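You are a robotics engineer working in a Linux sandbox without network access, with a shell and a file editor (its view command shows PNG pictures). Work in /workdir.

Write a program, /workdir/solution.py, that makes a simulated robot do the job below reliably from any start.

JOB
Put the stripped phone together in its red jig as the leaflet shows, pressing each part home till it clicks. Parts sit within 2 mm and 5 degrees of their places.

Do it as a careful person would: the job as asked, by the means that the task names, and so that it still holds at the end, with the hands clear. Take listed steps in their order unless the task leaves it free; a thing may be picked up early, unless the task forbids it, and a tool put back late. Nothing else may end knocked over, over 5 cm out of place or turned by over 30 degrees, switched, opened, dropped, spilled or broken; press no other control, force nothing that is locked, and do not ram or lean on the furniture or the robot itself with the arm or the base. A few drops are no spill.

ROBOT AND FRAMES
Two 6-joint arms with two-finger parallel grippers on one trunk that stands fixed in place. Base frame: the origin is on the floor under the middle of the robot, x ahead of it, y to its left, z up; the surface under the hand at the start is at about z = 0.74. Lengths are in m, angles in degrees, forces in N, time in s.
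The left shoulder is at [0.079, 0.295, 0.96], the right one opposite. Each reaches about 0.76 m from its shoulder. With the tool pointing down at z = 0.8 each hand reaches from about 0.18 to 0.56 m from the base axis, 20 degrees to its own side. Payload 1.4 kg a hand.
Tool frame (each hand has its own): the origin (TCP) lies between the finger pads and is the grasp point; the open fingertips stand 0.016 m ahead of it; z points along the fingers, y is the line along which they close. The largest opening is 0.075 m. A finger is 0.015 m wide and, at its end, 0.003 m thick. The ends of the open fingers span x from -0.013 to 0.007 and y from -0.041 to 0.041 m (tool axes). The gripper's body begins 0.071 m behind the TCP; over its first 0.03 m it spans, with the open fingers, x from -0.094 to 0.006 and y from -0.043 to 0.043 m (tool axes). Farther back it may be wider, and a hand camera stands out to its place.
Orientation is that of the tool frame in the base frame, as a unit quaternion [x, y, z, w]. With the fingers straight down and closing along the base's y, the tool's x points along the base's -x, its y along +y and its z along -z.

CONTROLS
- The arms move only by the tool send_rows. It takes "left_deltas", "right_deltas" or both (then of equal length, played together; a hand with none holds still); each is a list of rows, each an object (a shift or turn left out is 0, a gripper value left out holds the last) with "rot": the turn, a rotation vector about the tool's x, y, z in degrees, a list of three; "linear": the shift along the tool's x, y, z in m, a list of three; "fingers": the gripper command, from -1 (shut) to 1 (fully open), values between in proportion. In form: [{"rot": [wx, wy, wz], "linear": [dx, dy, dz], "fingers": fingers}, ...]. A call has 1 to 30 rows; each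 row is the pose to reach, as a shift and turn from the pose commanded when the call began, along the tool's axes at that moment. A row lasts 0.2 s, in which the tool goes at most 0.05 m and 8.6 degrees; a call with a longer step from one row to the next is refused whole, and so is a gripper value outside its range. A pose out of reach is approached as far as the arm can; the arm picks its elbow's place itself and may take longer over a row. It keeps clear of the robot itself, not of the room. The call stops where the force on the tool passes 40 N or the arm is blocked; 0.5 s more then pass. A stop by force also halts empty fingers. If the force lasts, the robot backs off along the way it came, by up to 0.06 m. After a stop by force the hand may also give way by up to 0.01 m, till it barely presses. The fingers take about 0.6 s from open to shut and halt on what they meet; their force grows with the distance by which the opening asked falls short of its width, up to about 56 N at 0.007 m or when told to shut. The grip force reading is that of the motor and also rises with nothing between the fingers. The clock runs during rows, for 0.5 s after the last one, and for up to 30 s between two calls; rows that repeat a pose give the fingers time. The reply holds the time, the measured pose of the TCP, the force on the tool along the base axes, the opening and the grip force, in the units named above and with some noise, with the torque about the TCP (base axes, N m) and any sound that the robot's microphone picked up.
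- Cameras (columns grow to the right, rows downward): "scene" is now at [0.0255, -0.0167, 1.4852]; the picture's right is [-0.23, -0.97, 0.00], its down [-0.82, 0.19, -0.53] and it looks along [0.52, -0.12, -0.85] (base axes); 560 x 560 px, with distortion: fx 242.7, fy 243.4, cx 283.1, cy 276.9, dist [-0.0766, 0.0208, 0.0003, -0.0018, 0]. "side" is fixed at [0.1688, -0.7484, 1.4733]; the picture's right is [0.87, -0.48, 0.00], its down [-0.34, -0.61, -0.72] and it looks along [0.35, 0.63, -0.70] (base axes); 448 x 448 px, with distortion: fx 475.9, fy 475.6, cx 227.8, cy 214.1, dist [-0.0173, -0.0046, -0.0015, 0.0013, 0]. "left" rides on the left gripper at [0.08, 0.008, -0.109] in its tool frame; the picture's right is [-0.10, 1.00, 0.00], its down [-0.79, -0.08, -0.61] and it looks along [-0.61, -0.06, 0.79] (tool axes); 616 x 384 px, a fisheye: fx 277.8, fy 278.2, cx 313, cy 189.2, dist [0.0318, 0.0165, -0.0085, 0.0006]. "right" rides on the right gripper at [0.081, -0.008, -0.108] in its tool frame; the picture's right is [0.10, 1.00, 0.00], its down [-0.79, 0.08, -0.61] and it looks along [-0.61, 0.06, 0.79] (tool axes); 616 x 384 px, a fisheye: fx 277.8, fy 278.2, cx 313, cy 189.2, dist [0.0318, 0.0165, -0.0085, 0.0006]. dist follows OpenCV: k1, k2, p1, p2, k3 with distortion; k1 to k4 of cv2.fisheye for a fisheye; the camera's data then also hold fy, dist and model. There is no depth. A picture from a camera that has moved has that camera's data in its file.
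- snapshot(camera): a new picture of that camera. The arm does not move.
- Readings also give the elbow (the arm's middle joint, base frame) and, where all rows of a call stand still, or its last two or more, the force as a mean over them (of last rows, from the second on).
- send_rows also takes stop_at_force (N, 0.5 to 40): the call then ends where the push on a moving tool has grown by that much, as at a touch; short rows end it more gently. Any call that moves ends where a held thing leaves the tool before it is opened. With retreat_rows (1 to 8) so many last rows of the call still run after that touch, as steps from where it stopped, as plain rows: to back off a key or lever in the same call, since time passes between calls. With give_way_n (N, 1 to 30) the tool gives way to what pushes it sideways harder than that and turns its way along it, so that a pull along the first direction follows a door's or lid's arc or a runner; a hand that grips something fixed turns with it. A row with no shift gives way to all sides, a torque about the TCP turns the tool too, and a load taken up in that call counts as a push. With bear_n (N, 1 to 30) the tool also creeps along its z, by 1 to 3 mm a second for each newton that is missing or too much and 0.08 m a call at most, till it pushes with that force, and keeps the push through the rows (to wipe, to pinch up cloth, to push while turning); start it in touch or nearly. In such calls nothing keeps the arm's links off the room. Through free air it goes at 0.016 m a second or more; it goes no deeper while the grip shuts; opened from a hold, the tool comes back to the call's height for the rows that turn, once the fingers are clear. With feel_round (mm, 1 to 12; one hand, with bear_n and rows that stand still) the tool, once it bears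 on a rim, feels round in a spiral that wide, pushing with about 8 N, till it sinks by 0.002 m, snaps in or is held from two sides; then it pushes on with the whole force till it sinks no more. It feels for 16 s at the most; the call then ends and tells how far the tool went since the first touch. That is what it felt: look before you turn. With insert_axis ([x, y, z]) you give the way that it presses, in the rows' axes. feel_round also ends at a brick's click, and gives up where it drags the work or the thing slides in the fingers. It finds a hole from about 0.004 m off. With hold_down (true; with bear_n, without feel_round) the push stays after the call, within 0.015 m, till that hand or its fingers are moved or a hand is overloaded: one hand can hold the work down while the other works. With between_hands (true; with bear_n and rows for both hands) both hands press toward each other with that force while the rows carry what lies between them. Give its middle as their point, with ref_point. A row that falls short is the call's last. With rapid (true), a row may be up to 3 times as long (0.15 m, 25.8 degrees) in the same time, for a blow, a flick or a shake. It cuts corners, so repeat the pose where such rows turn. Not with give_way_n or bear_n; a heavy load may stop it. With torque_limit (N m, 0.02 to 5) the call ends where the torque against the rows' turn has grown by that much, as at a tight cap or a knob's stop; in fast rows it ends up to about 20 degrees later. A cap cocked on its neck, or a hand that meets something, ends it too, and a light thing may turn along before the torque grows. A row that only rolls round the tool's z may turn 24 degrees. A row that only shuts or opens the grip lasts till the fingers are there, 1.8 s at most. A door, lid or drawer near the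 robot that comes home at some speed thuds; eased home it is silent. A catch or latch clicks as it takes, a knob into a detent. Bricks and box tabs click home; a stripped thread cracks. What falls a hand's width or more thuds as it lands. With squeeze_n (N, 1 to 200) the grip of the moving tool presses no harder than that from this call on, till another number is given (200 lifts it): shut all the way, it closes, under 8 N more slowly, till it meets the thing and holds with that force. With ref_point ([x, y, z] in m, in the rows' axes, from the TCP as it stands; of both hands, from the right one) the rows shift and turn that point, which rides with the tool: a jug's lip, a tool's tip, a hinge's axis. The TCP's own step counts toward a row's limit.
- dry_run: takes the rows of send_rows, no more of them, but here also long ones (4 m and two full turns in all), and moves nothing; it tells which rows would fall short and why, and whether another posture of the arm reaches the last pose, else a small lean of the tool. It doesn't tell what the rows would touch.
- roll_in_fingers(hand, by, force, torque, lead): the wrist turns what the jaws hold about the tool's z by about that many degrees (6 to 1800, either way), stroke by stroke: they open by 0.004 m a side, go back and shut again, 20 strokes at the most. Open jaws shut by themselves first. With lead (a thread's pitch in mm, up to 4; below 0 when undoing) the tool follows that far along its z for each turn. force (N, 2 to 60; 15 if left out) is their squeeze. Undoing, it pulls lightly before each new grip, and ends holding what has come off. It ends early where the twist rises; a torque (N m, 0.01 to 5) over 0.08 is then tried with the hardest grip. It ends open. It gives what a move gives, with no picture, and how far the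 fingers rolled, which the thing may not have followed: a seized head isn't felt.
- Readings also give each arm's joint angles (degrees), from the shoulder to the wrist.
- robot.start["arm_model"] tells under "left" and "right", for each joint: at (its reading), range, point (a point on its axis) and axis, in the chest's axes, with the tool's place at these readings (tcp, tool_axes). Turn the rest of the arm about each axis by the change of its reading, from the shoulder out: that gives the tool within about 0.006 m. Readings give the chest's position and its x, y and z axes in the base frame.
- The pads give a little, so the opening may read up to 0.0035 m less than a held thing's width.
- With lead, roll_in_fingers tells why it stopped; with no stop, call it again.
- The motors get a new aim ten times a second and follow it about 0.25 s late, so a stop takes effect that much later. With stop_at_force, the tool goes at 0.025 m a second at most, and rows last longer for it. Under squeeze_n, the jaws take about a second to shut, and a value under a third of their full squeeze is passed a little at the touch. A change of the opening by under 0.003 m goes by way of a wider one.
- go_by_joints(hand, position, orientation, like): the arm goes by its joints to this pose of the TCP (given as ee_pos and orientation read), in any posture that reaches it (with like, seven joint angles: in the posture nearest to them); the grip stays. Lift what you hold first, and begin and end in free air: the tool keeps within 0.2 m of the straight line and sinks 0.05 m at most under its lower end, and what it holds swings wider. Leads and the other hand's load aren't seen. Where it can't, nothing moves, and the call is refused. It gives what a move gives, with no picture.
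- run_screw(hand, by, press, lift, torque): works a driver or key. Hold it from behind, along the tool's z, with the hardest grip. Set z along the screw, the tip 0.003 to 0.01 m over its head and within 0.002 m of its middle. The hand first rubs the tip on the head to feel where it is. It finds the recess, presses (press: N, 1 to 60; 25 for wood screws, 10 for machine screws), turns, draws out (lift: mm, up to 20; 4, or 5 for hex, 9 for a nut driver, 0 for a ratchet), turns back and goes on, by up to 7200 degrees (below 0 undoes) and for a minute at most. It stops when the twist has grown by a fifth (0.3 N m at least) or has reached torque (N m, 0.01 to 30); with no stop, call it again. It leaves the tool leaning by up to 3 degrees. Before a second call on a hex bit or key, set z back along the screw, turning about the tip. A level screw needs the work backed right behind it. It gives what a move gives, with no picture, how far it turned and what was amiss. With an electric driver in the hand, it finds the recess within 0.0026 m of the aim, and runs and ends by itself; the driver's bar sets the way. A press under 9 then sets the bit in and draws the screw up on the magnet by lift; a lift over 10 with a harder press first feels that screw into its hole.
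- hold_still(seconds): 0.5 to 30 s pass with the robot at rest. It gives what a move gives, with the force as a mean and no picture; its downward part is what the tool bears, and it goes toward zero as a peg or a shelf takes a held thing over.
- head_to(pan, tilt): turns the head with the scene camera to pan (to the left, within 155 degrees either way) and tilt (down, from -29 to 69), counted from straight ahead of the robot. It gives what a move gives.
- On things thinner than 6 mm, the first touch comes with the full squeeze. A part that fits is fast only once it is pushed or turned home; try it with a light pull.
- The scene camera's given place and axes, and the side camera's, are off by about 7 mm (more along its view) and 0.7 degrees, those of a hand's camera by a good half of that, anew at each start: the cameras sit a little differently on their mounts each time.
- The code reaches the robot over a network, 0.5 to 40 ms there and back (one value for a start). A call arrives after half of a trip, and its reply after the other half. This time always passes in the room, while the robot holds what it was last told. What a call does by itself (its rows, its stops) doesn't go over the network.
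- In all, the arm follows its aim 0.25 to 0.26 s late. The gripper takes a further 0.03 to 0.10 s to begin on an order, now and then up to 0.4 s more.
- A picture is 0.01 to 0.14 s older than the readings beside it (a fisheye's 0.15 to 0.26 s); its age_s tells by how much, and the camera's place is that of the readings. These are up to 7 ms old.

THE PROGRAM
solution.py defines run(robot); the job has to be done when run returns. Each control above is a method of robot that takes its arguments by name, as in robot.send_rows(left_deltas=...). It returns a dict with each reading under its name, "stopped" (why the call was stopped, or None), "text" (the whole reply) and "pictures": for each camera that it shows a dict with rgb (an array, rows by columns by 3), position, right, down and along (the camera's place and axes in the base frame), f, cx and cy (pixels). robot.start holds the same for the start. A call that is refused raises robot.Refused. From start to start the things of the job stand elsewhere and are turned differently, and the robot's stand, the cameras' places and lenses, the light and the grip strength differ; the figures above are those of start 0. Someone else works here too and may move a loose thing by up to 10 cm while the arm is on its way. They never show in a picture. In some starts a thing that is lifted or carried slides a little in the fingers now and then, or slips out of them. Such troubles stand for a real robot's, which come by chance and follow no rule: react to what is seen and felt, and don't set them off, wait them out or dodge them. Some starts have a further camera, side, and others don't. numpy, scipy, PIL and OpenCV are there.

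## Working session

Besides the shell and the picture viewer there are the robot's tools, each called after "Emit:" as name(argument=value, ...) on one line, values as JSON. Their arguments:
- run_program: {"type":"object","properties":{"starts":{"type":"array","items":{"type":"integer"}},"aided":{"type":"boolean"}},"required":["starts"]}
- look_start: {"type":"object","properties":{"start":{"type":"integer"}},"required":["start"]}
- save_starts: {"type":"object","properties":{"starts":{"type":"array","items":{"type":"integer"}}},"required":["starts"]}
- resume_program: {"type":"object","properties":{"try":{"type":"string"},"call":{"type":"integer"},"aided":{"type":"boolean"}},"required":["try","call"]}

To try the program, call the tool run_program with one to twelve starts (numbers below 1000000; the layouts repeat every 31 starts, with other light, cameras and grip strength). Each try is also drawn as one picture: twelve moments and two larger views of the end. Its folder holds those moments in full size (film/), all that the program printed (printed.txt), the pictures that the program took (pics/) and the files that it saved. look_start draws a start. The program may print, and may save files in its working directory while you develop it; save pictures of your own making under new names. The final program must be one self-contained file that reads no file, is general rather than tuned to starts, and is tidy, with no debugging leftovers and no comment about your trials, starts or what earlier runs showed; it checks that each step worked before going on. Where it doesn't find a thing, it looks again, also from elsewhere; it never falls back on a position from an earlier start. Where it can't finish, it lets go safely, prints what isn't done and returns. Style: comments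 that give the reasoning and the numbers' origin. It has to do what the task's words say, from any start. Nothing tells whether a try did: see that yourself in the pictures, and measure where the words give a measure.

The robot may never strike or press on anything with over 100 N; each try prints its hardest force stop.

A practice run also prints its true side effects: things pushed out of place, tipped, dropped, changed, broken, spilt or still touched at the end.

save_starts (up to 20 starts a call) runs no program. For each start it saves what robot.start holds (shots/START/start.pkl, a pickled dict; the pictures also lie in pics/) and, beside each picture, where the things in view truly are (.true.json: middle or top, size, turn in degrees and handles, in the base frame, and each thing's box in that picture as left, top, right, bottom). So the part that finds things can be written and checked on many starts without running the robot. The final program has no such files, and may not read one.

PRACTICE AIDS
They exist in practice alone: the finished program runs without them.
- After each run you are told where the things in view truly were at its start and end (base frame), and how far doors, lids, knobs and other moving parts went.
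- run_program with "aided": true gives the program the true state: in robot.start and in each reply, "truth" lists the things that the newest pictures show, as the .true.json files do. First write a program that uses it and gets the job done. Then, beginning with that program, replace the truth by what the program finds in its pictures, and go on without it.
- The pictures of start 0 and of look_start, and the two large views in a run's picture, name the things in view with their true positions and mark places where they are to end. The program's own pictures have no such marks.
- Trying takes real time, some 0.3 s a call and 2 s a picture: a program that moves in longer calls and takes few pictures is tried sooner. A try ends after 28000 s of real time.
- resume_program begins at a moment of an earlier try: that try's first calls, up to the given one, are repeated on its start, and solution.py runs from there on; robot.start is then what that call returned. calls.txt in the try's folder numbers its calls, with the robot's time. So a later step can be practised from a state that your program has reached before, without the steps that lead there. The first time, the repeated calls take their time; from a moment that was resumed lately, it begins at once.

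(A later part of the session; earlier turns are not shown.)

```bash
cd /workdir; head -c 29000 src/h_job.py
```

```text
# ---------------------------------------------------------------- the job

ASIDE = {"left": pose(upright(45), (215, 480, 950)), "right": pose(upright(-45), (215, -480, 950))}
WAITING = {"left": pose(upright(0), (330, 330, 835)), "right": pose(upright(0), (330, -330, 835))}
CARRY = 40.0
SQUEEZE = 20.0


def level(T, z):
    return flat(T[0, 3], T[1, 3], z, yaw_of(T))


def is_level(T):
    return T[2, 2] > np.cos(DEG)


def offset(P, S):
    """How far P lies from S along the axes of S, and how far it is turned."""
    return unstep(inv(S) @ P)[[0, 1, 5]]


def gap(plate, T, points):
    """How far the nearest of the points lies outside the plate at T; below 0 if inside."""
    return (abs(carry(inv(T), points)[..., :2]) - plate.size / 2).max(-1).min()


def rim(thing, T):
    return carry(T, along_edges(at_height(outline(*thing.size), 0), 12))


def rest_of(part):
    return LARGE if part in LARGE_PARTS else SMALL


class Job:
    def __init__(self, robot):
        self.robot, self.reckoning, self.sounds = robot, Reckoning(), []
        self.left, self.right = self.hands = [Hand(robot, name, self.reckoning, self.sounds) for name in FOOT]
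        self.beside = {SMALL: self.left, LARGE: self.right, JIG: self.right}
        self.lies = {}          # where the parts lie that have left their posts
        self.fitted = []
        self.heard = 0          # how many of the sounds came before the present part was taken up
        self.laid_with = {}     # the grip with which each part was laid in
        self.misses = []        # the parts and headings of the grips that have failed
        self.not_at = []        # the parts and places at which they were looked for in vain
        self.dropped = None     # a part that has slipped out and is yet to be looked for
        self.borrowed = {}      # where the rests stood before they were pulled nearer

    # ------------------------------------------------------------ what is where

    def place(self, plate):
        return self.reckoning.place(plate.name)

    def seat(self, part):
        return self.place(JIG) @ part.seat

    def where(self, part):
        return self.lies.get(part, self.place(rest_of(part)) @ part.slot)

    def clicks(self):
        """How many parts are home, going by the sounds."""
        return self.sounds.count("snap") - self.sounds.count("pop")

    def snapped(self):
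        return self.sounds[self.heard:][-1:] == ["snap"]

    def ground(self, points, but):
        """The height of whatever stands at each of these points, leaving out one part."""
        blocks = [(p.size, self.place(p), p.top) for p in (JIG, SMALL, LARGE)]
        blocks.append((PANEL.size, self.place(JIG), CHASSIS))
        for p in ORDER:
            blocks += [(p.post.size, self.place(rest_of(p)) @ post, 0) for post in p.posts]
            if p is not but and not (p is FRAME and p in self.fitted):
                blocks.append((p.size, self.where(p), p.top))
        z = np.full(len(points), TABLE)
        for size, T, top in blocks:
            xy = (points[:, :2] - T[:2, 3]) @ np.linalg.inv(T[:2, :2]).T
            z = np.where((abs(xy) < size / 2).all(1), np.maximum(z, xy @ T[2, :2] + T[2, 3] + top), z)
        return z

    def settled(self, part, T):
        """The pose in which the part comes to lie if it is let go at T: with its middle as low as can be."""
        for P in (shifted(self.seat(part), z=PROUD), self.place(rest_of(part)) @ part.slot):
            if norm((T - P)[:2, 3]) < 5:
                return level(T, P[2, 3])
        xy = grid(part.size - 3, 2.5)
        z = self.ground(carry(level(T, 0), at_height(xy, 0)), part)
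        # Slopes have a price, so that it stays level unless it overhangs by more than 2.5 mm.
        *both_ways, middle = linprog([2.5] * 4 + [1], -np.c_[xy, -xy, np.ones(len(xy))], -z).x
        a, b = np.subtract(both_ways[:2], both_ways[2:])
        if np.hypot(a, b) > 0.7:
            # From so steep a lean it slides off.
            return level(T, z.min())
        return level(T, middle) @ step([0, 0, 0, np.arctan(b) / DEG, -np.arctan(a) / DEG, 0])

    def blocked(self, grip, room=10):
        """How high over the part's underside the fingers, opened with so much room, meet something."""
        points = [(x, side * (grip.width / 2 + y), z) for z, near, far, thick in np.linspace(*TIP, 5)
                  for x in np.linspace(near, far, 5) for y in np.linspace(2, room / 2 + thick, 3) for side in (-1, 1)]
        points = carry(grip.at(self.where(grip.part)), points)
        return (self.ground(points, grip.part) - points[:, 2]).max()

    def as_now(self, plate):
        """The plate without the parts that have left it."""
        left = [p for p in ORDER if rest_of(p) is plate and (p not in self.lies or self.on_post(p))]
        return plate if plate is JIG else rest(plate.name, plate.size, left)

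    def overview(self, plates):
        """Finds plates with the head camera, with the arms out of its way."""
        for hand in self.hands:
            hand.reset(ASIDE[hand.name])
        for pan in (None, 0, -25, 25):
            if pan is not None:
                self.robot.head_to(pan=pan, tilt=55)
            view = View(self.robot.snapshot(camera="scene")["pictures"]["scene"])
            bench = inv(view.told) @ flat(500, -150, TABLE)
            colour, free = view.from_above(bench, 170, 5)
            view.grey = np.median(colour[free], 0)
            for plate in list(plates):
                if plate.name in self.reckoning.slot:
                    T, score = next(search(view, self.as_now(plate), inv(view.told) @ self.place(plate), 220, 40))
                else:
                    T, score = next(search(view, plate, bench, 450))
                note("overview", plate.name, (view.told @ T)[:2, 3], yaw_of(view.told @ T), score)
                if score > 0.34:
                    self.reckoning.put(plate.name, view.told @ T, (12, 2))
                    plates = [p for p in plates if p is not plate]
            if not plates:
                return
        raise Setback(f"the {plates[0].name} isn't to be seen")

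    def approach(self, plate):
        """Takes a closer look at a plate that the head camera has found to within 30 mm."""
        hand = self.beside[plate]
        self.use(hand)
        hand.arrive(self.over(hand, self.place(plate)[:3, 3], 110), 110, opening=75)
        view = hand.look()
        # From afar, a plate's ends are hard to tell apart.
        T = inv(hand.camera()) @ self.place(plate)
        found = [next(search(view, self.as_now(plate), T @ flat(0, 0, 0, yaw), 55, 10)) for yaw in (0, 90, 180, 270)]
        best = np.argmax([score for _, score in found])
        note("turns", plate.name, np.array([score for _, score in found]), offset(found[best][0], T))
        if best:
            self.reckoning.put(plate.name, self.place(plate) @ flat(0, 0, 0, 90 * best), (12, 2))
        hand.sight(view, plate, found[best][0])
        hand.arrive(self.over(hand, self.place(plate)[:3, 3], 60), 60)
        if plate not in self.look(hand).plates:
            raise Setback(f"the {plate.name} isn't where it seemed")

    def survey(self):
        """Finds the plates, and lets each arm learn its errors from them."""
        self.reckoning.forget()
        self.overview([JIG, SMALL, LARGE])
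        for plate, hand in self.beside.items():
            self.approach(plate)
            if plate is not LARGE:
                # Between the jig and the small rest, both arms see both.
                hand.arrive(self.over(hand, (self.place(JIG) + self.place(SMALL))[:3, 3] / 2, 90), 60)
                self.look(hand)

    def find_again(self, plate):
        """Looks for a rest from afar and from close by; says whether it has been moved."""
        before = self.place(plate)
        self.overview([plate])
        self.approach(plate)
        return abs(offset(self.place(plate), before)).max() > 12

    def over(self, hand, point, height, side=0):
        """A pose from which the hand's camera sees a point well: as far out as the arm allows.

        With a side given, 1 or -1, the wrist may roll that way, which takes the camera 170 mm farther.
        """
        foot = FOOT[hand.name][:2]
        out = point[:2] - foot
        heading = np.arctan2(out[1], out[0]) / DEG
        if side and norm(out) > 440:
            R = upright(heading + 90 * side)
            return tip_at(R, np.r_[foot + out * min(1, 485 / norm(out)) - 30 * R[:2, 0], TABLE + height])
        far = np.clip(norm(out) + 30, 280, 440)
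        R = upright(heading, np.clip((norm(out) - far) / 8, 0, 20))
        return tip_at(R, np.r_[foot + out / norm(out) * far, TABLE + height])

    def look(self, hand, view=None):
        """A picture from the hand; the plates in it tell where the hand truly is."""
        view, tip = view or hand.look(), hand.tip()
        near = sorted((JIG, SMALL, LARGE), key=lambda p: gap(p, self.place(p), tip))
        view.plates = [p for p in near if gap(p, self.place(p), tip) < 70 + tip[2] - TABLE and hand.sight(view, p)]
        note("look", self.robot.n, hand.name, [p.name for p in view.plates], "innov", hand.tip() - tip)
        return view

    def matches(self, camera, view, part, P, reach, turns):
        """Where the part matches the picture near P, and how well; the best first."""
        for T, score in search(view, part, inv(camera) @ P, reach, turns):
            T, eye = camera @ T, camera[:3, 3]
            for _ in range(2):
                # The height that it is taken to lie at shifts it along the line of sight.
                top, rise = carry(T, (0, 0, part.top)), self.settled(part, T)[2, 3] - T[2, 3]
                T = shifted(T, *(top - eye) * rise / (top[2] - eye[2]))
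            yield self.settled(part, T), score

    def locate(self, hand, view, part, half):
        """Finds the part near where it is thought to lie."""
        camera, before = hand.camera(), self.where(part)
        P, score = next(self.matches(camera, view, part, before, half, 10 + half / 2))
        note("locate", part.name, round(score, 2), offset(P, before))
        # The farther from its expected place, the better the match has to be.
        if score < np.interp(norm(offset(P, before)[:2]), (3, 10), (0.18, 0.3)):
            raise Lost(f"the {part.name} isn't there")
        spread = [2, 2, 0.1, 0.2, 0.2, 4] if is_level(P) else [3, 3, 2, 5, 5, 5]
        T = camera @ fit_faces(view, part.faces, part.paints, inv(camera) @ P, spread)[0]
        self.lies[part] = level(T, P[2, 3]) if is_level(P) else T
        note("   fit", offset(self.lies[part], before), round(self.lies[part][2, 3] - TABLE, 1), "tilt", np.arccos([P[2, 2] - 1e-9, T[2, 2] - 1e-9]) / DEG, tr(self.robot, part, self))
        return self.lies[part]

    def hide_others(self, camera, view, part):
        """Leaves out of a picture what might be mistaken for the part, or for its edges."""
        for other in ORDER:
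            if other is not part and (other not in self.fitted or other.radius < 15):
                view.hide(carry(inv(camera) @ self.where(other), np.vstack(other.faces)), 1)
            if part.radius < 15 and other.radius < 15:
                post = inv(camera) @ self.place(SMALL) @ other.slot
                view.hide(carry(post, at_height(outline(*other.post.size), REST - POSTS, -2)), 1)
        walls = [(p.size, self.place(p), 0, p.top) for p in (JIG, SMALL, LARGE)]
        if part not in (FRAME, PANEL):
            walls.append((PANEL.size, self.place(JIG), JIG.top, CHASSIS))
        for size, T, low, high in walls:
            for k in range(4):
                view.hide(carry(inv(camera) @ T, at_height(outline(*size)[[k - 1, k]], low, high)), 1)

    def candidates(self, camera, view, part, around):
        """The likeliest poses of the part, close to its last and within 130 mm of a place, with their scores."""
        yield next(self.matches(camera, view, part, self.where(part), 15, 25))
        self.hide_others(camera, view, part)
        for P, _ in islice(self.matches(camera, view, part, level(around, TABLE + 6), 130, 180), 4):
            yield next(self.matches(camera, view, part, P, 6, 18))

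    def strays(self, camera, view, part, way):
        """How the part might lie, also on its back or an edge, where something unexpected shows beside its way."""
        scene = [(JIG, self.place(JIG)), (ON_JIG, self.place(JIG))]
        scene += [(rest(p.name, p.size, []), self.place(p)) for p in (SMALL, LARGE)]
        scene += [(p.post, self.place(rest_of(p)) @ post) for p in ORDER for post in p.posts]
        scene += [(p, self.where(p)) for p in ORDER if p != part]
        odd = unexpected(view, [(thing, inv(camera) @ T) for thing, T in scene])
        count, blobs = cv2.connectedComponents(cv2.dilate(odd, np.ones((3, 3))))
        found = []
        for blob in ((blobs == k) & (odd > 0) for k in range(1, count)):
            ray = camera[:3, :3] @ view.rays()[blob].mean(0)
            spot = camera[:3, 3] + ray * (TABLE + 8 - camera[2, 3]) / min(ray[2], -0.1)
            if blob.sum() > 15 and norm(way - spot[:2], axis=1).min() < 45:
                found.append((blob, spot))
        for blob, spot in sorted(found, key=lambda pair: -pair[0].sum())[:3]:
            for shape in (part, part.on_back, *part.on_edges):
                P, score = next(self.matches(camera, view, shape, self.settled(shape, flat(*spot)),
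                                             4 + 0.7 * part.radius, 180))
                cover = view.cover(carry(inv(camera) @ P, np.vstack(shape.faces))) * view.free > 0
                yield shape, P, score, np.sum(cover & blob) / np.sum(cover | blob), np.sum(cover & blob) / np.sum(blob)

    def hunt(self, part):
        """Looks for a part that has slipped, or been moved with or without its rest."""
        last = self.where(part)
        if self.on_post(part) and self.find_again(rest_of(part)):
            self.lies.pop(part, None)
            return
        best, most = last, 0.2
        # Beyond the rests stand other people's things, so the hands look there from this side.
        low, high = (300, self.place(LARGE)[1, 3] - 90, 0), (600, self.place(SMALL)[1, 3] + 90, np.inf)
        for k, (x, y) in enumerate(((0, 0), (60, 0), (-70, 0), (0, 120), (0, -120), (-70, 140), (-70, -140))):
            around = shifted(last, x, y)
            hand = min(self.hands, key=lambda hand: norm(FOOT[hand.name] - around[:3, 3]))
            self.use(hand)
            hand.arrive(self.over(hand, np.clip(around[:3, 3], low, high), 70, (-1) ** k), 60, opening=75)
            view = self.look(hand)
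            for P, score in self.candidates(hand.camera(), view, part, around):
                # It mostly lies close by, seldom over 110 mm away or where it wasn't before.
                score *= np.interp(norm((P - last)[:2, 3]), (15, 40, 110, 220), (1.15, 1, 1, 0.75))
                score *= 0.6 ** any(p is part and norm((P - T)[:2, 3]) < 6 for p, T in self.not_at)
                note("hunt", P[:3, 3], round(yaw_of(P)), round(np.arccos(P[2, 2] - 1e-9) / DEG), score, tr(self.robot, part, self))
                if score > most:
                    best, most = P, score
            # The part itself mostly scores over 0.5, other things seldom over 0.45.
            if most > 0.62 - 0.04 * k:
                break
        self.lies[part] = best

    # ------------------------------------------------------------ handling

    def use(self, hand):
        """Sends the other hand out of this one's way."""
        for other in self.hands:
            if other is not hand:
                self.park(other)

    def park(self, hand):
        if norm((WAITING[hand.name] - hand.tool())[:3, 3]) > 30 and hand.tip()[2] < TABLE + 160:
            path = hand.rise(max(TABLE + 60 - hand.tip()[2], 1))
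            hand.send(path + hand.swing(path[-1], hand.joints(WAITING[hand.name])))

    def choose(self, hand, part, across, poses, least=0, fit=lambda grip: True):
        """The most upright grip that the arm can take with the part at each of these poses,
        at the last with the least leeway given."""
        def worth(grip):
            room = [min(leeway(inverse(hand.name, grip.at(T, h))) for h in (0, 25)) for T in poses]
            if room[-1] < least or min(room[:-1], default=0) < 0:
                return -np.inf
            return (min(*room, 16) - 0.2 * abs(grip.lean) - 0.1 * abs(grip.along)
                    - 4 * self.misses.count((part, grip.heading)))
        ranked = sorted(((worth(grip), grip) for grip in grips(part, across)), key=lambda pair: -pair[0])
        return next((grip for value, grip in ranked if value > -np.inf and fit(grip)), None)

    def sees_end(self, grip, height=4.0):
        """Whether one of the jig's ends is in sight with the part held over its seat."""
        view, hand = View(self.right.picture), self.right
        jig = hand.in_camera @ inv(grip.at(grip.part.seat, height))
        hide_gripper(view, hand.in_camera, grip.width)
        view.hide(carry(jig @ shifted(grip.part.seat, z=height), np.vstack(grip.part.faces)), 2)
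        points = [[(side * x, y, JIG.top) for side in (-1, 1) for y in range(-48, 49, 3)] for x in (86, 97)]
        return view.sample(view.project(carry(jig, points)))[1].all(0).sum() >= 8

    def seating_grip(self, part, *poses, least=0, fit=lambda grip: True):
        return self.choose(self.right, part, part.across, [self.seat(part), *poses], least,
                           lambda grip: fit(grip) and self.sees_end(grip))

    def pick(self, hand, grip, least=0):
        """Takes the part from where it lies; says False if it lies too differently for this grip."""
        part, before, self.heard = grip.part, self.where(grip.part), len(self.sounds)
        in_phone = gap(PANEL, self.place(JIG), before[:3, 3]) < 0
        self.use(hand)
        around = self.ground(carry(before, at_height(grid(part.size + 60, 5), 0)), part).max()
        room = 9 if in_phone or self.blocked(grip, 16) > 1 else 16
        hand.arrive(grip.at(before, max(16, around + 9 - before[2, 3])), CARRY, opening=min(75, grip.width + room))
        if gap(rest_of(part), self.place(rest_of(part)), before[:3, 3]) < 0:
            self.reckoning.loosen(rest_of(part).name)
        P = self.locate(hand, self.look(hand), part, 8 if in_phone else 25)
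        if abs(unstep(inv(before) @ P)).max() > 12 or leeway(inverse(hand.name, grip.at(P))) < least - 4:
            return False
        # On a post, and over the phone's pocket walls, the tips go by sight. On the bench, and beside
        # the flex on the battery, they go down till they touch what the part lies on.
        by_sight = self.on_post(part) or in_phone and part is not FLEX
        tips = part.tips if self.on_post(part) else min(0.8, part.top - 1.1) if by_sight else 0.0
        touch = 0.0 if by_sight else 2.0
        T = grip.at(P, tips)

        def near(more):
            miss = unstep(inv(T) @ hand.tool())
            note("pick miss", miss, hand.force)
            return norm(miss[:2]) < 1.6 + more and abs(miss[2]) < (0.5 if in_phone else 0.9) + more + touch
        for k in range(10 if by_sight else 3):
            hand.arrive(T, press=touch)
            if near(0.1 * k):
                if by_sight:
                    hand.relax()
                if near(0.1 * k + 0.4):
                    break
        if (hand.tool() - T)[2, 3] < part.top + 2.5:
            # Shutting farther than needed for the squeeze would only make a miss worse.
            hand.grip(grip.width - 5, 7, press=touch, squeeze_n=SQUEEZE)
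        note("closed", hand.opening, hand.reply[hand.name + "_grasp_force"], unstep(inv(T) @ hand.tool()))
        if not hand.squeezes() or not -3 < hand.opening - grip.width < 1.5:
            self.misses.append((part, grip.heading))
            hand.grip(min(75, grip.width + 9), 3)
            # After every second miss, it is in doubt whether the part is there at all.
            raise (Setback if sum(p is part for p, _ in self.misses) % 2 else Lost)(
                f"the fingers missed the {part.name}")
        # The jaws have centred the part and turned it square to themselves.
        x, _, z = (flat(0, 0, 0, -grip.heading) @ inv(P) @ hand.tool() @ inv(grip.tool))[:3, 3]
        hand.held = grip, inv(Grip(part, grip.heading, grip.lean, grip.along + x).at(np.eye(4), 0 if touch else z))
        return True

    def on_post(self, part):
        P = self.where(part)
        return is_level(P) and abs(P[2, 3] - TABLE - POSTS) < 0.1 and gap(JIG, self.place(JIG), P[:3, 3]) > 0

    def holds(self, hand):
        return hand.squeezes() and abs(hand.opening - hand.held[0].width) < 3.5

    def check_hold(self, hand):
        if not self.holds(hand):
            raise Setback(f"the {hand.held[0].part.name} slipped")

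    def let_go(self, hand, room, press=0.0):
        grip, held = hand.held
        self.lies[grip.part], hand.held = self.settled(grip.part, hand.tool() @ held), None
        hand.grip(min(75, grip.width + room), 2, press=press)

    def set_down(self, hand):
        """Lays the held part on the bare bench, where and how the right hand can best take it."""
        grip, held = hand.held
        second = self.seating_grip(grip.part)
        nearest = -75 if hand is self.left else -200    # the left arm must stay clear of the right
        others = [(p, self.place(p)) for p in (JIG, SMALL, LARGE)]
        others += [(p, P) for p, P in self.lies.items() if p is not grip.part and p not in self.fitted]

        def worth(T):
            clear = min(gap(p, P, T[:3, 3]) for p, P in others) - grip.part.radius
            room = min(leeway(inverse(hand.name, T @ inv(held))), leeway(inverse("right", second.at(T))))
            return (min(clear, 45) + 2 * min(room, 20) - 0.05 * abs(wrap(yaw_of(T) + second.heading))
                    - 0.03 * norm(T[:3, 3] - self.place(JIG)[:3, 3]))
        spot = max((flat(x, y, TABLE, yaw) for x in (310, 340, 370) for y in range(nearest, 101, 25)
                    for yaw in range(-180, 180, 15)), key=worth)
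        note("spot", spot[:2, 3], yaw_of(spot), worth(spot), second)
        low = min(0.0, carry(inv(held), TIP_END)[2])
        hand.arrive(shifted(spot, z=-low) @ inv(held), CARRY, press=2)
        self.check_hold(hand)
        self.let_go(hand, 14, press=1)

    def hover(self, part, tips):
        """How high over its seat a part, with the tips so far under it, is clear of rims and neighbours."""
        tops = [p.seat[2, 3] + p.height for p in self.fitted if gap(part, part.seat, rim(p, p.seat)) < 4]
        return max(PROUD + 2, max(tops + [CHASSIS + 0.8]) + 1.2 + max(tips, 0) - part.seat[2, 3])

    def measure_hold(self, view, grip, held):
        """The held part's pose in the tool's frame. It may have slid along the jaws, but hardly else."""
        part, T = grip.part, self.right.in_camera @ held
        along = np.array([1.0, 0.0] if grip.heading % 180 == 0 else [0.0, 1.0])
        found, score = next(search(view, part, T, 0.6 + 12 * along, 0, shown=0.15))
        note("held search", score, offset(found, T))
        if score < 0.1:
            raise Setback(f"the {part.name} doesn't sit right in the fingers")
        # The outline tells much about a large part, but a small one's is mixed up with shadows.
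        free = (part.radius / 55) ** 2
        spread = np.r_[0.15 + free * along, 0.15 + free / 2, 0.15 + free * along[::-1], 0.5]
        T, spread = fit_faces(view, part.faces, part.paints, T @ flat(*along * offset(found, T)[:2], 0), spread)
        note("in hand", unstep(inv(self.right.in_camera @ held) @ T), spread, self.right.opening)
        return inv(self.right.in_camera) @ T

    def lay_in(self):
        """Brings the part in the right hand over its seat, and lets it go just above."""
        hand = self.right
        grip, as_taken = hand.held
        part, held = grip.part, as_taken
        self.laid_with[part] = grip
        height = self.hover(part, -carry(inv(held), TIP_END)[2])

        def near(within):
            miss = unstep(inv(self.seat(part)) @ hand.tool() @ held)
            note("   miss", miss, hand.force, tr(self.robot, part, self) if within == 0.9 + 0.1 * look else "")
            return (norm(miss[:2]) + abs(miss[5]) * DEG * part.radius / 2 < within
                    and abs(miss[2] - height) < 2 * within and not hand.touches())
        hand.arrive(shifted(self.seat(part), z=height + 3) @ inv(held), CARRY)
        # Should the part snap in while it is held, lifting it would pull the phone out of the jig.
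        for look in range(5):
            if self.snapped():
                break
            self.check_hold(hand)
            view = hand.look()
            held = self.measure_hold(view, grip, as_taken)
            hand.held = grip, held
            view.hide(carry(hand.in_camera @ held, np.vstack(part.faces)), 2)
            if JIG not in self.look(hand, view).plates:
                raise Setback("the jig isn't in sight")
            if near(0.9 + 0.1 * look):
                break
            # Friction allows no small corrections, so the hand comes down afresh till it is near enough.
            for k in range(12):
                hand.arrive(shifted(self.seat(part), z=height) @ inv(held))
                if self.snapped() or near(0.65 + 0.05 * k):
                    break
                height += 0.3 * hand.touches()
            hand.relax()
        self.let_go(hand, 7)
        note("opened", unstep(inv(self.seat(part)) @ hand.tool() @ held))
        hand.send(hand.rise(20))

    def stance(self, grip):
        """Tool axes for pressing. Leaning tips would tip a small part, so the hand stands as upright
        as it can; with the wrist rolled sideways it reaches 50 mm farther."""
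        point = shifted(self.seat(grip.part) @ grip.part.push, z=25)[:3, 3]
        out = point - FOOT["right"]
        heading = np.arctan2(out[1], out[0]) / DEG
        own = wrap(yaw_of(self.seat(grip.part)) + grip.heading - heading)
        for lean, roll in product(range(40), (own, np.copysign(95, own))):
            R = upright(heading, lean) @ turn(2, -roll)
            if leeway(inverse("right", tip_at(R, point))) > 10:
                return R
        raise Setback(f"the {grip.part.name}'s seat is out of reach")

    def inspect(self, grip):
        """A picture of the part at its seat, from the stance in which it is pressed."""
        point = carry(self.seat(grip.part), (0, 0, grip.part.height + 10))
        self.right.arrive(tip_at(self.stance(grip), point), CHASSIS + 10, opening=min(75, grip.width + 12))
        return self.look(self.right)

    def press(self, grip):
        """Presses on the part with the shut fingertips, harder and harder, till something clicks."""
        hand, part, heard = self.right, grip.part, len(self.sounds)
        top = part.top if part.radius > 10 else part.height
        T = tip_at(self.stance(grip), carry(self.where(part) @ part.push, (0, 0, top)))
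        hand.arrive(shifted(T, z=8), opening=0)
        if part.push[0, 3]:
            self.look(hand)
        hand.arrive(T, press=2)
        note("touch", (hand.tool() - T)[:3, 3], hand.force, "lean", round(np.arccos(-T[2, 2]) / DEG))
        # A part that lies right goes in with 2 to 4 N, a large one with up to 9 N.
        for last, force in ((2, 4), (4, 6), (6, 9), (9, 13))[:2 if part.radius < 20 else 4]:
            if "snap" in self.sounds[heard:]:
                break
            hand.send([hand.q + hand.lag + hand.load((0, 0, -f)) for f in np.linspace(last, force, 3)[1:]])
            note("press", force, (hand.tool() - T)[:3, 3], hand.force)
        hand.send(hand.rise(20))

    def pull(self, plate, target):
        """Slides a rest over the bench by a free post."""
        hand, post, slot = self.beside[plate], HANDLE[plate].post, HANDLE[plate].slot
        grip = self.choose(hand, post, "xy", [T @ slot for T in (self.place(plate), target)])
        if grip is None:
            raise Setback(f"the {plate.name} is out of reach")
        self.use(hand)
        hand.arrive(grip.at(self.place(plate) @ slot, 16), CARRY, opening=grip.width + 20)
        self.reckoning.loosen(plate.name)
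        if plate not in self.look(hand).plates:
            self.find_again(plate)
            return
        start = self.place(plate)
        hand.arrive(grip.at(start @ slot, -5))
        hand.grip(0, 7, squeeze_n=40)
        note("handle", grip, hand.opening)
        if abs(hand.opening - grip.width) < 4:
            hold, way = inv(start) @ hand.tool(), unstep(inv(start) @ target)
            path = [hand.joints(start @ step(t * way) @ hold) for t in np.linspace(0, 1, int(norm(way) / 5) + 3)]
            lead = hand.STICK * np.clip(np.gradient(path, axis=0) / 0.15, -1, 1)
            try:
                hand.send(list(path + 0.6 * lead + hand.load((0, 0, -2))) + path[-1:])
            finally:
                self.reckoning.put(plate.n
```

```bash
cd /workdir; tail -c +28500 src/h_job.py
```

```text
hand.opening)
        if abs(hand.opening - grip.width) < 4:
            hold, way = inv(start) @ hand.tool(), unstep(inv(start) @ target)
            path = [hand.joints(start @ step(t * way) @ hold) for t in np.linspace(0, 1, int(norm(way) / 5) + 3)]
            lead = hand.STICK * np.clip(np.gradient(path, axis=0) / 0.15, -1, 1)
            try:
                hand.send(list(path + 0.6 * lead + hand.load((0, 0, -2))) + path[-1:])
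            finally:
                self.reckoning.put(plate.name, hand.tool() @ inv(hold), (8, 3))
            note("pulled", offset(self.place(plate), target), hand.force, hand.opening)
        hand.grip(grip.width + 16, 3)
        hand.arrive(grip.at(self.place(plate) @ slot, 40))
        self.look(hand)
        note("rest at", offset(self.place(plate), target))

    def too_far(self, part, P, spare):
        """Whether the part at P could be taken only with a nearly straight arm, which is unsteady."""
        if part in LARGE_PARTS:
            return not self.seating_grip(part, P, least=spare)
        return min(norm(P[:2, 3] - foot[:2]) for foot in FOOT.values()) > 555

    def bring_nearer(self, part):
        """Pulls the part's rest just so far that all that is left on it is well within reach, if it can."""
        plate = rest_of(part)
        start, foot = self.place(plate), FOOT[self.beside[plate].name]
        left = [p for p in self.to_do() if rest_of(p) is plate]

        def will_do(T):
            swept = np.vstack([rim(plate, start @ step(t * unstep(inv(start) @ T))) for t in (0.25, 0.5, 1)])
            clear = min(15, gap(JIG, self.place(JIG), rim(plate, start)))
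            return (max(norm((T @ p.slot)[:2, 3] - foot[:2]) for p in left) < 505
                    and gap(JIG, self.place(JIG), swept) >= clear
                    and gap(plate, T, rim(JIG, self.place(JIG))) > 0)
        for x, y, yaw in sorted(product(range(0, -241, -10), range(-60, 61, 20), (0, -10, 10, -20, 20)), key=norm):
            T = shifted(start, x, y) @ flat(0, 0, 0, yaw)
            if will_do(T) and not self.too_far(part, T @ part.slot, 16):
                note("pull by", x, y, yaw)
                self.borrowed.setdefault(plate, start)
                self.lies.pop(part, None)
                self.pull(plate, T)
                return True
        return False

    # ------------------------------------------------------------ the steps

    def take_to_seat(self, part):
        """Brings the part one stage nearer to its seat."""
        P = self.where(part)
        if (self.on_post(part) and HANDLE[rest_of(part)] in self.fitted and self.too_far(part, P, 8)
                and self.bring_nearer(part)):
            return

        def as_usual(grip):
            # The small parts are taken flush with the tips, as only level ground allows.
            if part in self.laid_with and norm((P - self.seat(part))[:2, 3]) < 5:
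                return True
            height = self.blocked(grip)
            return height < 1 and (height > -1 or part in LARGE_PARTS and self.on_post(part))
        grip = is_level(P) and self.seating_grip(part, P, fit=as_usual)
        note("stage", part.name, P[:3, 3], yaw_of(P), grip)
        if grip:
            if self.pick(self.right, grip):
                self.lay_in()
            return
        hands = sorted(self.hands, key=lambda hand: norm(FOOT[hand.name] - P[:3, 3]))
        for most, least, hand in product((1, 2.5, 5, 30), (0, -25), hands):
            grip = self.choose(hand, part, "y" if part.size[0] > 70 else "xy", [P], least,
                               lambda grip: self.blocked(grip) < most)
            note("relay", hand.name, most, grip)
            if grip:
                if self.pick(hand, grip, least):
                    self.set_down(hand)
                return
        raise Lost(f"the {part.name} is out of reach")

    def lies_right(self, grip, within):
        """Whether the part lies near enough to its seat to be pressed. A click doesn't straighten it."""
        part = grip.part
        miss = offset(self.locate(self.right, self.inspect(grip), part, 8), self.seat(part))
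        note("lies", miss)
        return norm(miss[:2]) < within and abs(miss[2]) < min(3.6, 2 / part.radius / DEG)

    def press_home(self, part):
        """Presses the part, if it lies at its seat, till it clicks; says whether it has."""
        if part not in self.laid_with or norm(offset(self.where(part), self.seat(part))[:2]) > 8:
            return False
        for first in (True, False):
            if self.snapped():
                break
            # A gentle press does no harm, so the first is tried even if the part seems rather far off.
            if not self.lies_right(self.laid_with[part], 2.6 if first or "snap" in self.sounds[self.heard:] else 1.4):
                return False
            self.press(self.laid_with[part])
        note("HOME?", self.sounds[self.heard:], tr(self.robot, part, self))
        return "snap" in self.sounds[self.heard:]

    def mend(self):
        """A pop tells that a part has come out, but not which: those on top are pressed again."""
        last = self.fitted[-1]
        on_top = [p for i, p in enumerate(self.fitted)
                  if all(gap(q, q.seat, (p.seat @ p.push)[:3, 3]) > 0 for q in self.fitted[i + 1:])]
        for part in sorted(on_top, key=lambda p: (p is last, gap(last, last.seat, rim(p, p.seat)))):
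            if self.clicks() >= len(self.fitted):
                return
            note("mend", part.name)
            grip = self.laid_with[part]
            if norm(offset(self.locate(self.right, self.inspect(grip), part, 8), self.seat(part))[:2]) > 4:
                self.fitted.remove(part)
                return
            self.lies[part] = self.seat(part)
            self.press(grip)

    def recover(self):
        """After a setback: whatever is still held is laid down, and the hands go clear."""
        # A stop sets the commanded poses of both hands to where they stand.
        self.left.stopped = self.right.stopped = self.left.stopped or self.right.stopped
        for hand in self.hands:
            if hand.held and not self.holds(hand) and not self.snapped():
                self.dropped = hand.held[0].part
            if hand.held and (self.snapped() or not self.holds(hand)):
                self.let_go(hand, 10)
            if hand.stopped:
                hand.start_afresh()
            if hand.held:
                self.set_down(hand)
        if self.dropped:
            part, self.dropped = self.dropped, None
            self.hunt(part)

    def fit(self, part):
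        """Takes the part a stage farther; says whether it is home."""
        try:
            if not self.press_home(part):
                self.take_to_seat(part)
                return False
        except Lost:
            self.not_at.append((part, self.where(part)))
            self.hunt(part)
            raise
        self.lies[part] = self.seat(part)
        self.fitted = [p for p in ORDER if p is part or p in self.fitted]
        return True

    def put_back(self, plate):
        if abs(offset(self.place(plate), self.borrowed[plate])).max() < 20:
            return True
        self.pull(plate, self.borrowed[plate])
        return False

    def leave(self):
        for hand in self.hands:
            self.park(hand)

    def attempt(self, tries, action, *things):
        """Repeats an action as long as it meets a setback or says False; says whether it got through."""
        for _ in range(tries):
            try:
                self.recover()
                if action(*things) is not False:
                    return True
            except (Setback, self.robot.Refused) as trouble:
                print(f"Setback: {trouble}.")
        return False

    def to_do(self):
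        return [part for part in ORDER if part not in self.fitted]

    def assemble(self):
        # Each part covers or holds earlier ones, so work ends at the first that won't go in.
        for _ in range(len(ORDER) + 5):
            self.heard = len(self.sounds)
            note("=====", [p.name for p in self.to_do()[:1]], self.robot.n, self.robot.last["clock"], self.clicks())
            if not self.to_do() or not self.attempt(16, self.fit, self.to_do()[0]):
                return
            self.attempt(2, self.mend)


def run(robot):
    job = Job(robot)
    if job.attempt(3, job.survey):
        job.assemble()
    for plate in job.borrowed:
        if not job.attempt(5, job.put_back, plate):
            print(f"Not done: the {plate.name} isn't back in its place.")
    if not job.attempt(3, job.leave):
        print("Not done: the hands aren't clear.")
    if job.to_do():
        print("Not fitted:", ", ".join(part.name for part in job.to_do()))
    elif job.clicks() < len(ORDER):
        print("Not sure: a part popped out and wasn't heard to go home again.")
    else:
        print("All parts have clicked home.")
```

```bash
cd /workdir; cat src/f_arm.py src/g_hand.py
```

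```text
# ---------------------------------------------------------------- the arm's build

# From robot.start["arm_model"]. Joints: swing, shoulder, elbow, wrist pitch, wrist side, roll.
FOOT = {"left": np.array([60.0, 300.0, 960.0]), "right": np.array([60.0, -300.0, 960.0])}
SHOULDER_OUT, UPPER, FORE, WRIST, ELBOW_BEND = 20.0, 264.0, 252.24, 74.0, 13.76
WRIST_TO_TCP = np.array([44.0, 0.0, 166.3])
# With less bend than this in the elbow, small errors of the pose become large ones of the joints.
STRAIGHT = ELBOW_BEND + 15


class Setback(Exception):
    """A step didn't work; it may be tried again."""


class Lost(Setback):
    """A part isn't where it was thought to be."""


def forward(hand, q):
    swing = turn(2, q[0])
    slants = np.array([q[1], q[1] + q[2] - ELBOW_BEND, q[1] + q[2] + q[3]]) * DEG
    links = np.array([UPPER, FORE, WRIST])
    wrist = FOOT[hand] + swing @ (SHOULDER_OUT + links @ np.sin(slants), 0, links @ np.cos(slants))
    R = swing @ turn(1, q[1] + q[2] + q[3]) @ turn(0, q[4]) @ turn(2, q[5])
    return pose(R, wrist + R @ WRIST_TO_TCP)


def inverse(hand, T):
    """Joint angles for a pose of the tool; where it is too far, the elbow comes out under 13.76."""
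    wrist = T[:3, 3] - T[:3, :3] @ WRIST_TO_TCP - FOOT[hand]
    swing = np.arctan2(wrist[1], wrist[0]) / DEG
    R = turn(2, -swing) @ T[:3, :3]
    side = np.arcsin(-R[1, 2]) / DEG
    pitch = np.arctan2(R[0, 2], R[2, 2]) / DEG % 360
    roll = yaw_of((turn(1, pitch) @ turn(0, side)).T @ R)
    out = np.hypot(*wrist[:2]) - SHOULDER_OUT - WRIST * np.sin(pitch * DEG)
    up = wrist[2] - WRIST * np.cos(pitch * DEG)
    c = (out ** 2 + up ** 2 - UPPER ** 2 - FORE ** 2) / (2 * UPPER * FORE)
    bend = np.arccos(np.clip(c, -1, 1))
    shoulder = (np.arctan2(out, up) - np.arctan2(FORE * np.sin(bend), UPPER + FORE * np.cos(bend))) / DEG
    elbow = bend / DEG + ELBOW_BEND - 100 * max(c - 1, 0)
    return np.array([swing, shoulder, elbow, pitch - shoulder - elbow, side, roll])


def steerable(hand, T, pivot):
    """Joint angles for T; where the arm would be too straight, the tool leans out about the pivot."""
    out = pivot - FOOT[hand]
    axis = np.array([0, 0, 0, out[1], -out[0], 0]) / norm(out[:2])
    for lean in np.arange(0, 40, 0.2):
        q = inverse(hand, pose(p=pivot) @ step(lean * axis) @ pose(p=-pivot) @ T)
        if q[2] >= STRAIGHT:
            return q
    raise Setback(f"the {hand} arm doesn't reach so far")


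def leeway(q):
    """Degrees left before a joint's stop, or before the arm is too straight.

    Only the latter may be overstepped, as a slight lean makes up for it: 5 degrees for 25.
    """
    stops = min(140 - q[2], 84 - abs(q[3]), 84 - abs(q[4]), 114 - abs(q[5]))
    # By dry_run, the robot's chest stops the wrist at x = 230 and the hand's camera at x = 190.
    wrist, camera = carry(forward("right", q), [-WRIST_TO_TCP, (80, 0, -109)])[:, 0]
    return min(q[2] - STRAIGHT, stops) if stops > -4 and wrist > 245 and camera > 205 else -np.inf


def lever_arms(hand, q):
    """How far the hand lies out from the shoulder, elbow and wrist, each as a share of its most."""
    fore = FORE * np.sin((q[1] + q[2] - ELBOW_BEND) * DEG)
    hand_out = 130 * np.sin((q[1] + q[2] + q[3]) * DEG)
    return np.array([(UPPER * np.sin(q[1] * DEG) + fore + hand_out) / 500,
                     (fore + hand_out) / 300, hand_out / 130])


class Reckoning:
    """Kalman filter for where the hands truly are, given their readings, and where the plates lie.

    For each arm it holds the zero errors of the joints, their sag under the hand's weight, an
    error of the tool's frame, and a part that is forgotten as the arm moves on (play in the gears
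    and all that isn't modelled).
    """
    PLAY = np.array([0.15, 0.12, 0.12, 0.2, 0.25, 0.3])

    def __init__(self):
        self.forget()

    def forget(self):
        arm = np.r_[[2.0] * 6, [1.0] * 3, [1.0] * 3, [0.5] * 3, self.PLAY]
        self.x = np.zeros(2 * len(arm))
        self.P = np.diag(np.tile(arm, 2) ** 2)
        self.slot = {"left": np.arange(len(arm)), "right": len(arm) + np.arange(len(arm))}
        self.last = {}

    def put(self, name, T, spread):
        """Starts a plate anew at pose T, uncertain by so many mm and degrees."""
        if name not in self.slot:
            self.slot[name] = len(self.x) + np.arange(3)
            self.x, self.P = np.pad(self.x, (0, 3)), np.pad(self.P, (0, 3))
        i = self.slot[name]
        self.x[i] = T[0, 3], T[1, 3], yaw_of(T)
        self.P[i, :] = self.P[:, i] = 0
        self.P[i, i] = np.square([spread[0], spread[0], spread[1]])

    def loosen(self, name):
        """Allows for a loose plate having been nudged since it was last seen."""
        self.P[self.slot[name], self.slot[name]] += np.square([8.0, 8.0, 2.0])

    def place(self, name, x=None):
        px, py, yaw = (self.x if x is None else x)[self.slot[name]]
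        return flat(px, py, TABLE, yaw)

    def kept(self, hand, q):
        return np.exp(-norm(q - self.last.get(hand, q)) / 40)

    def tool(self, hand, q, x=None):
        e = (self.x if x is None else x)[self.slot[hand]]
        sag = np.r_[0, e[6:9] * lever_arms(hand, q), 0, 0]
        return forward(hand, q + e[:6] + sag + self.kept(hand, q) * e[15:]) @ step(e[9:15])

    def joints(self, hand, T):
        """The readings with which the tool truly is at T."""
        tip = carry(T, TIP_END)
        q = steerable(hand, T, tip)
        for _ in range(5):
            q = steerable(hand, T @ inv(self.tool(hand, q)) @ forward(hand, q), tip)
        return q

    def move_on(self, hand, q):
        i, kept = self.slot[hand][15:], self.kept(hand, q)
        self.x[i] *= kept
        self.P[i, :] *= kept
        self.P[:, i] *= kept
        self.P[i, i] += (1.1 - kept ** 2) * self.PLAY ** 2
        self.last[hand] = q

    def expect(self, hand, name):
        """The plate's pose in the tool's frame, and the slopes of a step from it."""
        def seen(x):
            return inv(self.tool(hand, self.last[hand], x)) @ self.place(name, x)
        T = seen(self.x)
        return T, slopes(lambda x: unstep(inv(T) @ seen(x)), self.x)

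    def learn(self, hand, name, seen, covariance):
        """Takes in a fit that had this filter's expectation as its prior."""
        _, H = self.expect(hand, name)
        prior = H @ self.P @ H.T
        gain = self.P @ H.T @ np.linalg.inv(prior)
        for _ in range(4):
            now = inv(self.tool(hand, self.last[hand])) @ self.place(name)
            self.x = self.x + gain @ unstep(inv(now) @ seen)
        self.P = self.P - gain @ (prior - covariance) @ gain.T
        self.P = (self.P + self.P.T) / 2


# ---------------------------------------------------------------- moving a hand

def upright(heading, lean=0.0):
    """Tool axes: fingers down, camera behind the heading, tips leaning forward."""
    return turn(2, heading) @ turn(1, -lean) @ DOWN


def tip_at(R, point):
    """The tool's pose with these axes and the end of its fingers at the point."""
    return pose(R, point - R @ TIP_END)


class Hand:
    # Friction holds each joint until its aim is this far off (degrees, measured by slow steps).
    STICK = np.array([0.3, 1.3, 1.2, 0.9, 0.7, 0.7])
    # Every arrival ends with the joints turning slowly this way, as they do when the hand sinks.
    # Friction and play are then the same each time, and the joints trail their aims by about LAG.
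    WAY = np.array([1.0, 1.0, 1.0, -1.0, 1.0, 1.0])
    RUN_UP = np.array([0.5, 0.2, 0.9, 1.0, 1.1, 1.0])
    # N m for each degree between aim and reading, measured by pressing on the jig.
    STIFFNESS = np.array([80, 80, 80, 10, 10, 10]) * DEG
    LAG = np.array([0.28, 0.77, 0.2, -0.15, 0.46, 0.38])

    def __init__(self, robot, name, reckoning, sounds):
        self.robot, self.name, self.reckoning, self.sounds = robot, name, reckoning, sounds
        self.held, self.stopped, self.grey = None, False, np.full(3, 140.0)
        self.take(robot.start)
        self.aim, self.lag, self.arrivals = self.read, self.LAG, 0
        view = View(robot.start["pictures"][name])
        self.in_camera, self.calibrated = inv(view.told) @ self.read, False
        self.calibrate(view)

    def calibrate(self, view):
        found = find_fingertips(view, self.in_camera, self.opening)
        if found is not None:
            self.in_camera, self.calibrated = found, True

    def listen(self, reply):
        """A part that goes home snaps; one that comes out again pops."""
        self.sounds += re.findall("snap|pop", reply.get("heard") or "")

    def take(self, reply):
        self.listen(reply)
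        self.reply = reply
        self.read = pose(Rotation.from_quat(reply[self.name + "_orientation"]).as_matrix(),
                         1000 * np.array(reply[self.name + "_ee_pos"]))
        self.q = inverse(self.name, self.read)
        self.opening = 1000 * reply[self.name + "_grip_width"]
        self.force = np.array(reply[self.name + "_force"])

    def tip(self):
        return carry(self.tool(), TIP_END)

    def tool(self):
        return self.reckoning.tool(self.name, self.q)

    def camera(self):
        return self.tool() @ inv(self.in_camera)

    def joints(self, T):
        return self.reckoning.joints(self.name, T)

    def reset(self, T):
        """Goes to a pose by the joints, after which the commanded pose is known exactly."""
        self.take(self.robot.go_by_joints(
            hand=self.name, position=list(T[:3, 3] / 1000),
            orientation=list(Rotation.from_matrix(T[:3, :3]).as_quat())))
        self.aim, self.stopped = T, bool(self.reply["stopped"])
        if self.stopped:
            self.aim = self.read
            raise Setback(f"the {self.name} arm stopped on its way")

    def start_afresh(self):
        """Rises clear of the work from wherever a stop has left the hand."""
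        self.send(self.rise(max(TABLE + 55 - self.tip()[2], 10)))
        self.reset(self.aim)

    def send(self, path, opening=None, **how):
        """Plays one row for each set of joint angles."""
        aims = [self.aim]
        for q in path:
            start, x = aims[-1], unstep(inv(aims[-1]) @ forward(self.name, q))
            n = int(max(norm(x[:3]) / 48, norm(x[3:]) / 8.3)) + 1
            aims += [start @ step(x * (k + 1) / n) for k in range(n)]
        for first in range(1, len(aims), 30):
            rows = []
            for aim in aims[first:first + 30]:
                x = unstep(inv(self.aim) @ aim)
                rows.append({"linear": list(x[:3] / 1000), "rot": list(x[3:])})
                if opening is not None:
                    rows[-1]["fingers"] = float(np.clip(opening / 37.5 - 1, -1, 1))
            self.take(self.robot.send_rows(**{self.name + "_deltas": rows}, **how))
            self.aim = aim
            if self.reply["stopped"] or "out of reach" in self.reply["text"]:
                self.aim, self.stopped = self.read, True
                raise Setback(f"the {self.name} arm stopped: {self.reply['stopped'] or 'out of reach'}")

    def aimed(self):
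        return inverse(self.name, self.aim)

    def relax(self):
        """Aims the joints where they are."""
        self.send([self.q] * 2)

    def grip(self, opening, rows=2, press=0.0, **how):
        """Moves the fingers. Their jolt frees the joints, so these must first be aimed where they are."""
        if not press and abs(self.aimed() - self.q).max() > 0.45:
            self.relax()
        aim = self.q + self.lag + self.load((0, 0, -press)) if press else self.aimed()
        self.send([aim] * rows, opening, **how)

    def rise(self, by):
        """Rows that lift the hand straight up. They are long and lead each joint by its friction, so
        that all joints start at once; else the tips would first sweep sideways."""
        n = int(by / 21) + 1
        ups = [self.joints(shifted(self.tool(), z=by * (k + 1) / n)) for k in range(n)]
        return [up + self.STICK * np.clip((ups[-1] - self.q) / 0.3, -1, 1) for up in ups + ups[-1:]]

    def swing(self, start, end):
        """Rows from one set of joint angles to another, eased, and never below the lower end."""
        def tip(q):
            return carry(self.reckoning.tool(self.name, q), TIP_END)
        twist = norm(unstep(inv(forward(self.name, start)) @ forward(self.name, end))[3:])
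        far = max(norm(tip(end) - tip(start)) / 25, norm(end - start) / 5, twist / 4.8)
        n = int(np.ceil(max(far, 1.3 * np.sqrt(far))))
        path = []
        for t in 0.5 - 0.5 * np.cos(np.arange(1, n + 1) * np.pi / n):
            q = start + t * (end - start)
            for _ in range(2):
                low = tip(start)[2] + t * (tip(end)[2] - tip(start)[2]) - tip(q)[2]
                q[1] += low / (tip(q + np.eye(6)[1])[2] - tip(q)[2])
            path.append(q)
        # Drawing the arm in, the shoulder trails by up to 2 degrees, which lets the hand hang 18 mm low.
        drawing = np.clip(np.diff([q[1] for q in [start] + path]) / 0.5, -1, 0)
        return list(path + drawing[:, None] * (0, 2, 0, 0, 0, 0))

    def arrive(self, T, over=0.0, press=0.0, opening=None):
        """Comes down on the true pose T, always in the same way.

        On the way there the tips keep so high over the bench; at the end they press so hard.
        """
        def lacking(T):
            return TABLE + over - carry(T, TIP_END)[2]
        q = self.joints(T)
        high = self.joints(shifted(T, z=6)) + self.lag - self.WAY * self.RUN_UP
        back = high - 2 * self.WAY * self.STICK
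        path = self.rise(lacking(self.tool())) if lacking(self.tool()) > 5 else [self.aimed()]
        if lacking(T) > 25:
            path += self.swing(path[-1], self.joints(shifted(T, z=lacking(T))))
        path = path + self.swing(path[-1], back) if over or abs(back - path[-1]).max() > 6 else [back]
        path += [back] + list(np.linspace(high - 0.6 * self.WAY * self.STICK, q + self.lag, 6))
        # Trailing takes the aim up to 20 mm under the bench; more would be a blow.
        if min(carry(self.reckoning.tool(self.name, row), TIP_END)[2] for row in path) < TABLE - 25:
            raise Setback(f"the {self.name} hand's way leads into the bench")
        if press:
            path += [q + self.lag + self.load((0, 0, -k * press), q) for k in (0.3, 0.65, 1)]
        self.send(path + path[-1:], opening)
        if not press and not self.touches():
            self.arrivals += 1
            self.lag = self.lag + np.clip(q - self.q, -1, 1) / min(self.arrivals + 1, 6)

    def squeezes(self):
        """The grip force reads 14 N or more with a part between the fingers, and under 2 N without."""
        return self.reply[self.name + "_grasp_force"] > 6

    def touches(self):
        """After an arrival in free air, friction shows as an upward force of less than 2 N."""
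        return self.force[2] > 2.3

    def load(self, force, q=None):
        """How far the joints' aims must lead for the tips to push with this force, and only so."""
        J = slopes(lambda q: carry(forward(self.name, q), TIP_END), self.q if q is None else q)
        return J.T @ np.array(force, float) / (1000 * DEG * self.STIFFNESS)

    def look(self):
        """A picture without the gripper in it."""
        reply = self.robot.snapshot(camera=self.name)
        self.listen(reply)
        self.picture = reply["pictures"][self.name]
        view = View(self.picture)
        view.grey = self.grey
        if not self.calibrated and self.opening > 60:
            self.calibrate(view)
        hide_gripper(view, self.in_camera, self.opening)
        self.reckoning.move_on(self.name, self.q)
        return view

    def sight(self, view, plate, start=None):
        """Fits a plate in the picture and learns from it; says whether that worked."""
        T, H = self.reckoning.expect(self.name, plate.name)
        T, prior = self.in_camera @ T, H @ self.reckoning.P @ H.T
        fit = fit_plate(view, plate, T, prior, start)
        if fit is None:
            tries = [fit_plate(view, plate, T, prior, T @ flat(x, y, 0))
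                     for x in (-16, 0, 16) for y in (-16, 0, 16) if x or y]
            fit = max(filter(None, tries), key=lambda f: f[2], default=None)
        if fit is not None:
            self.reckoning.learn(self.name, plate.name, inv(self.in_camera) @ fit[0], fit[1])
            grey = bench_grey(view, plate, fit[0])
            view.grey = self.grey = self.grey if grey is None else grey
        return fit is not None


# ---------------------------------------------------------------- grips

class Grip:
    """A way to hold a level part: heading in its frame, lean, and a shift along the heading."""

    def __init__(self, part, heading, lean, along=0.0):
        self.part, self.heading, self.lean, self.along = part, heading, lean, along
        self.width = part.size[1 if heading % 180 == 0 else 0]
        R = upright(0, lean)
        # Leaning, the tips touch a thin part only near their lower corner.
        middle = R @ (TIP_END + (np.clip(lean / 4, -4, 4), 0, 0))
        lowest = min((R @ (x, 0, TIP_END[2]))[2] for x in TIP[0][1:3])
        self.tool = flat(0, 0, 0, heading) @ pose(R, (along - middle[0], 0, -lowest))

    def at(self, T, height=0.0):
        """The tool's pose with the tips' lowest corner so high over the underside of the part at T."""
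        return shifted(T @ self.tool, z=height)

    def __repr__(self):
        return f"Grip({self.heading}, {self.lean}, {self.along})"


def grips(part, across):
    """All grips that close across the given axes of a part."""
    for heading in [h for axis in across for h in {"y": (0, 180), "x": (90, -90)}[axis]]:
        spare = part.size[0 if heading % 180 == 0 else 1] / 2 - 12
        for along in [a for a in (0, -10, 10, -20, 20, -30, 30) if a == 0 or abs(a) <= spare]:
            for lean in range(-24, 37, 4):
                yield Grip(part, heading, lean, along)
```

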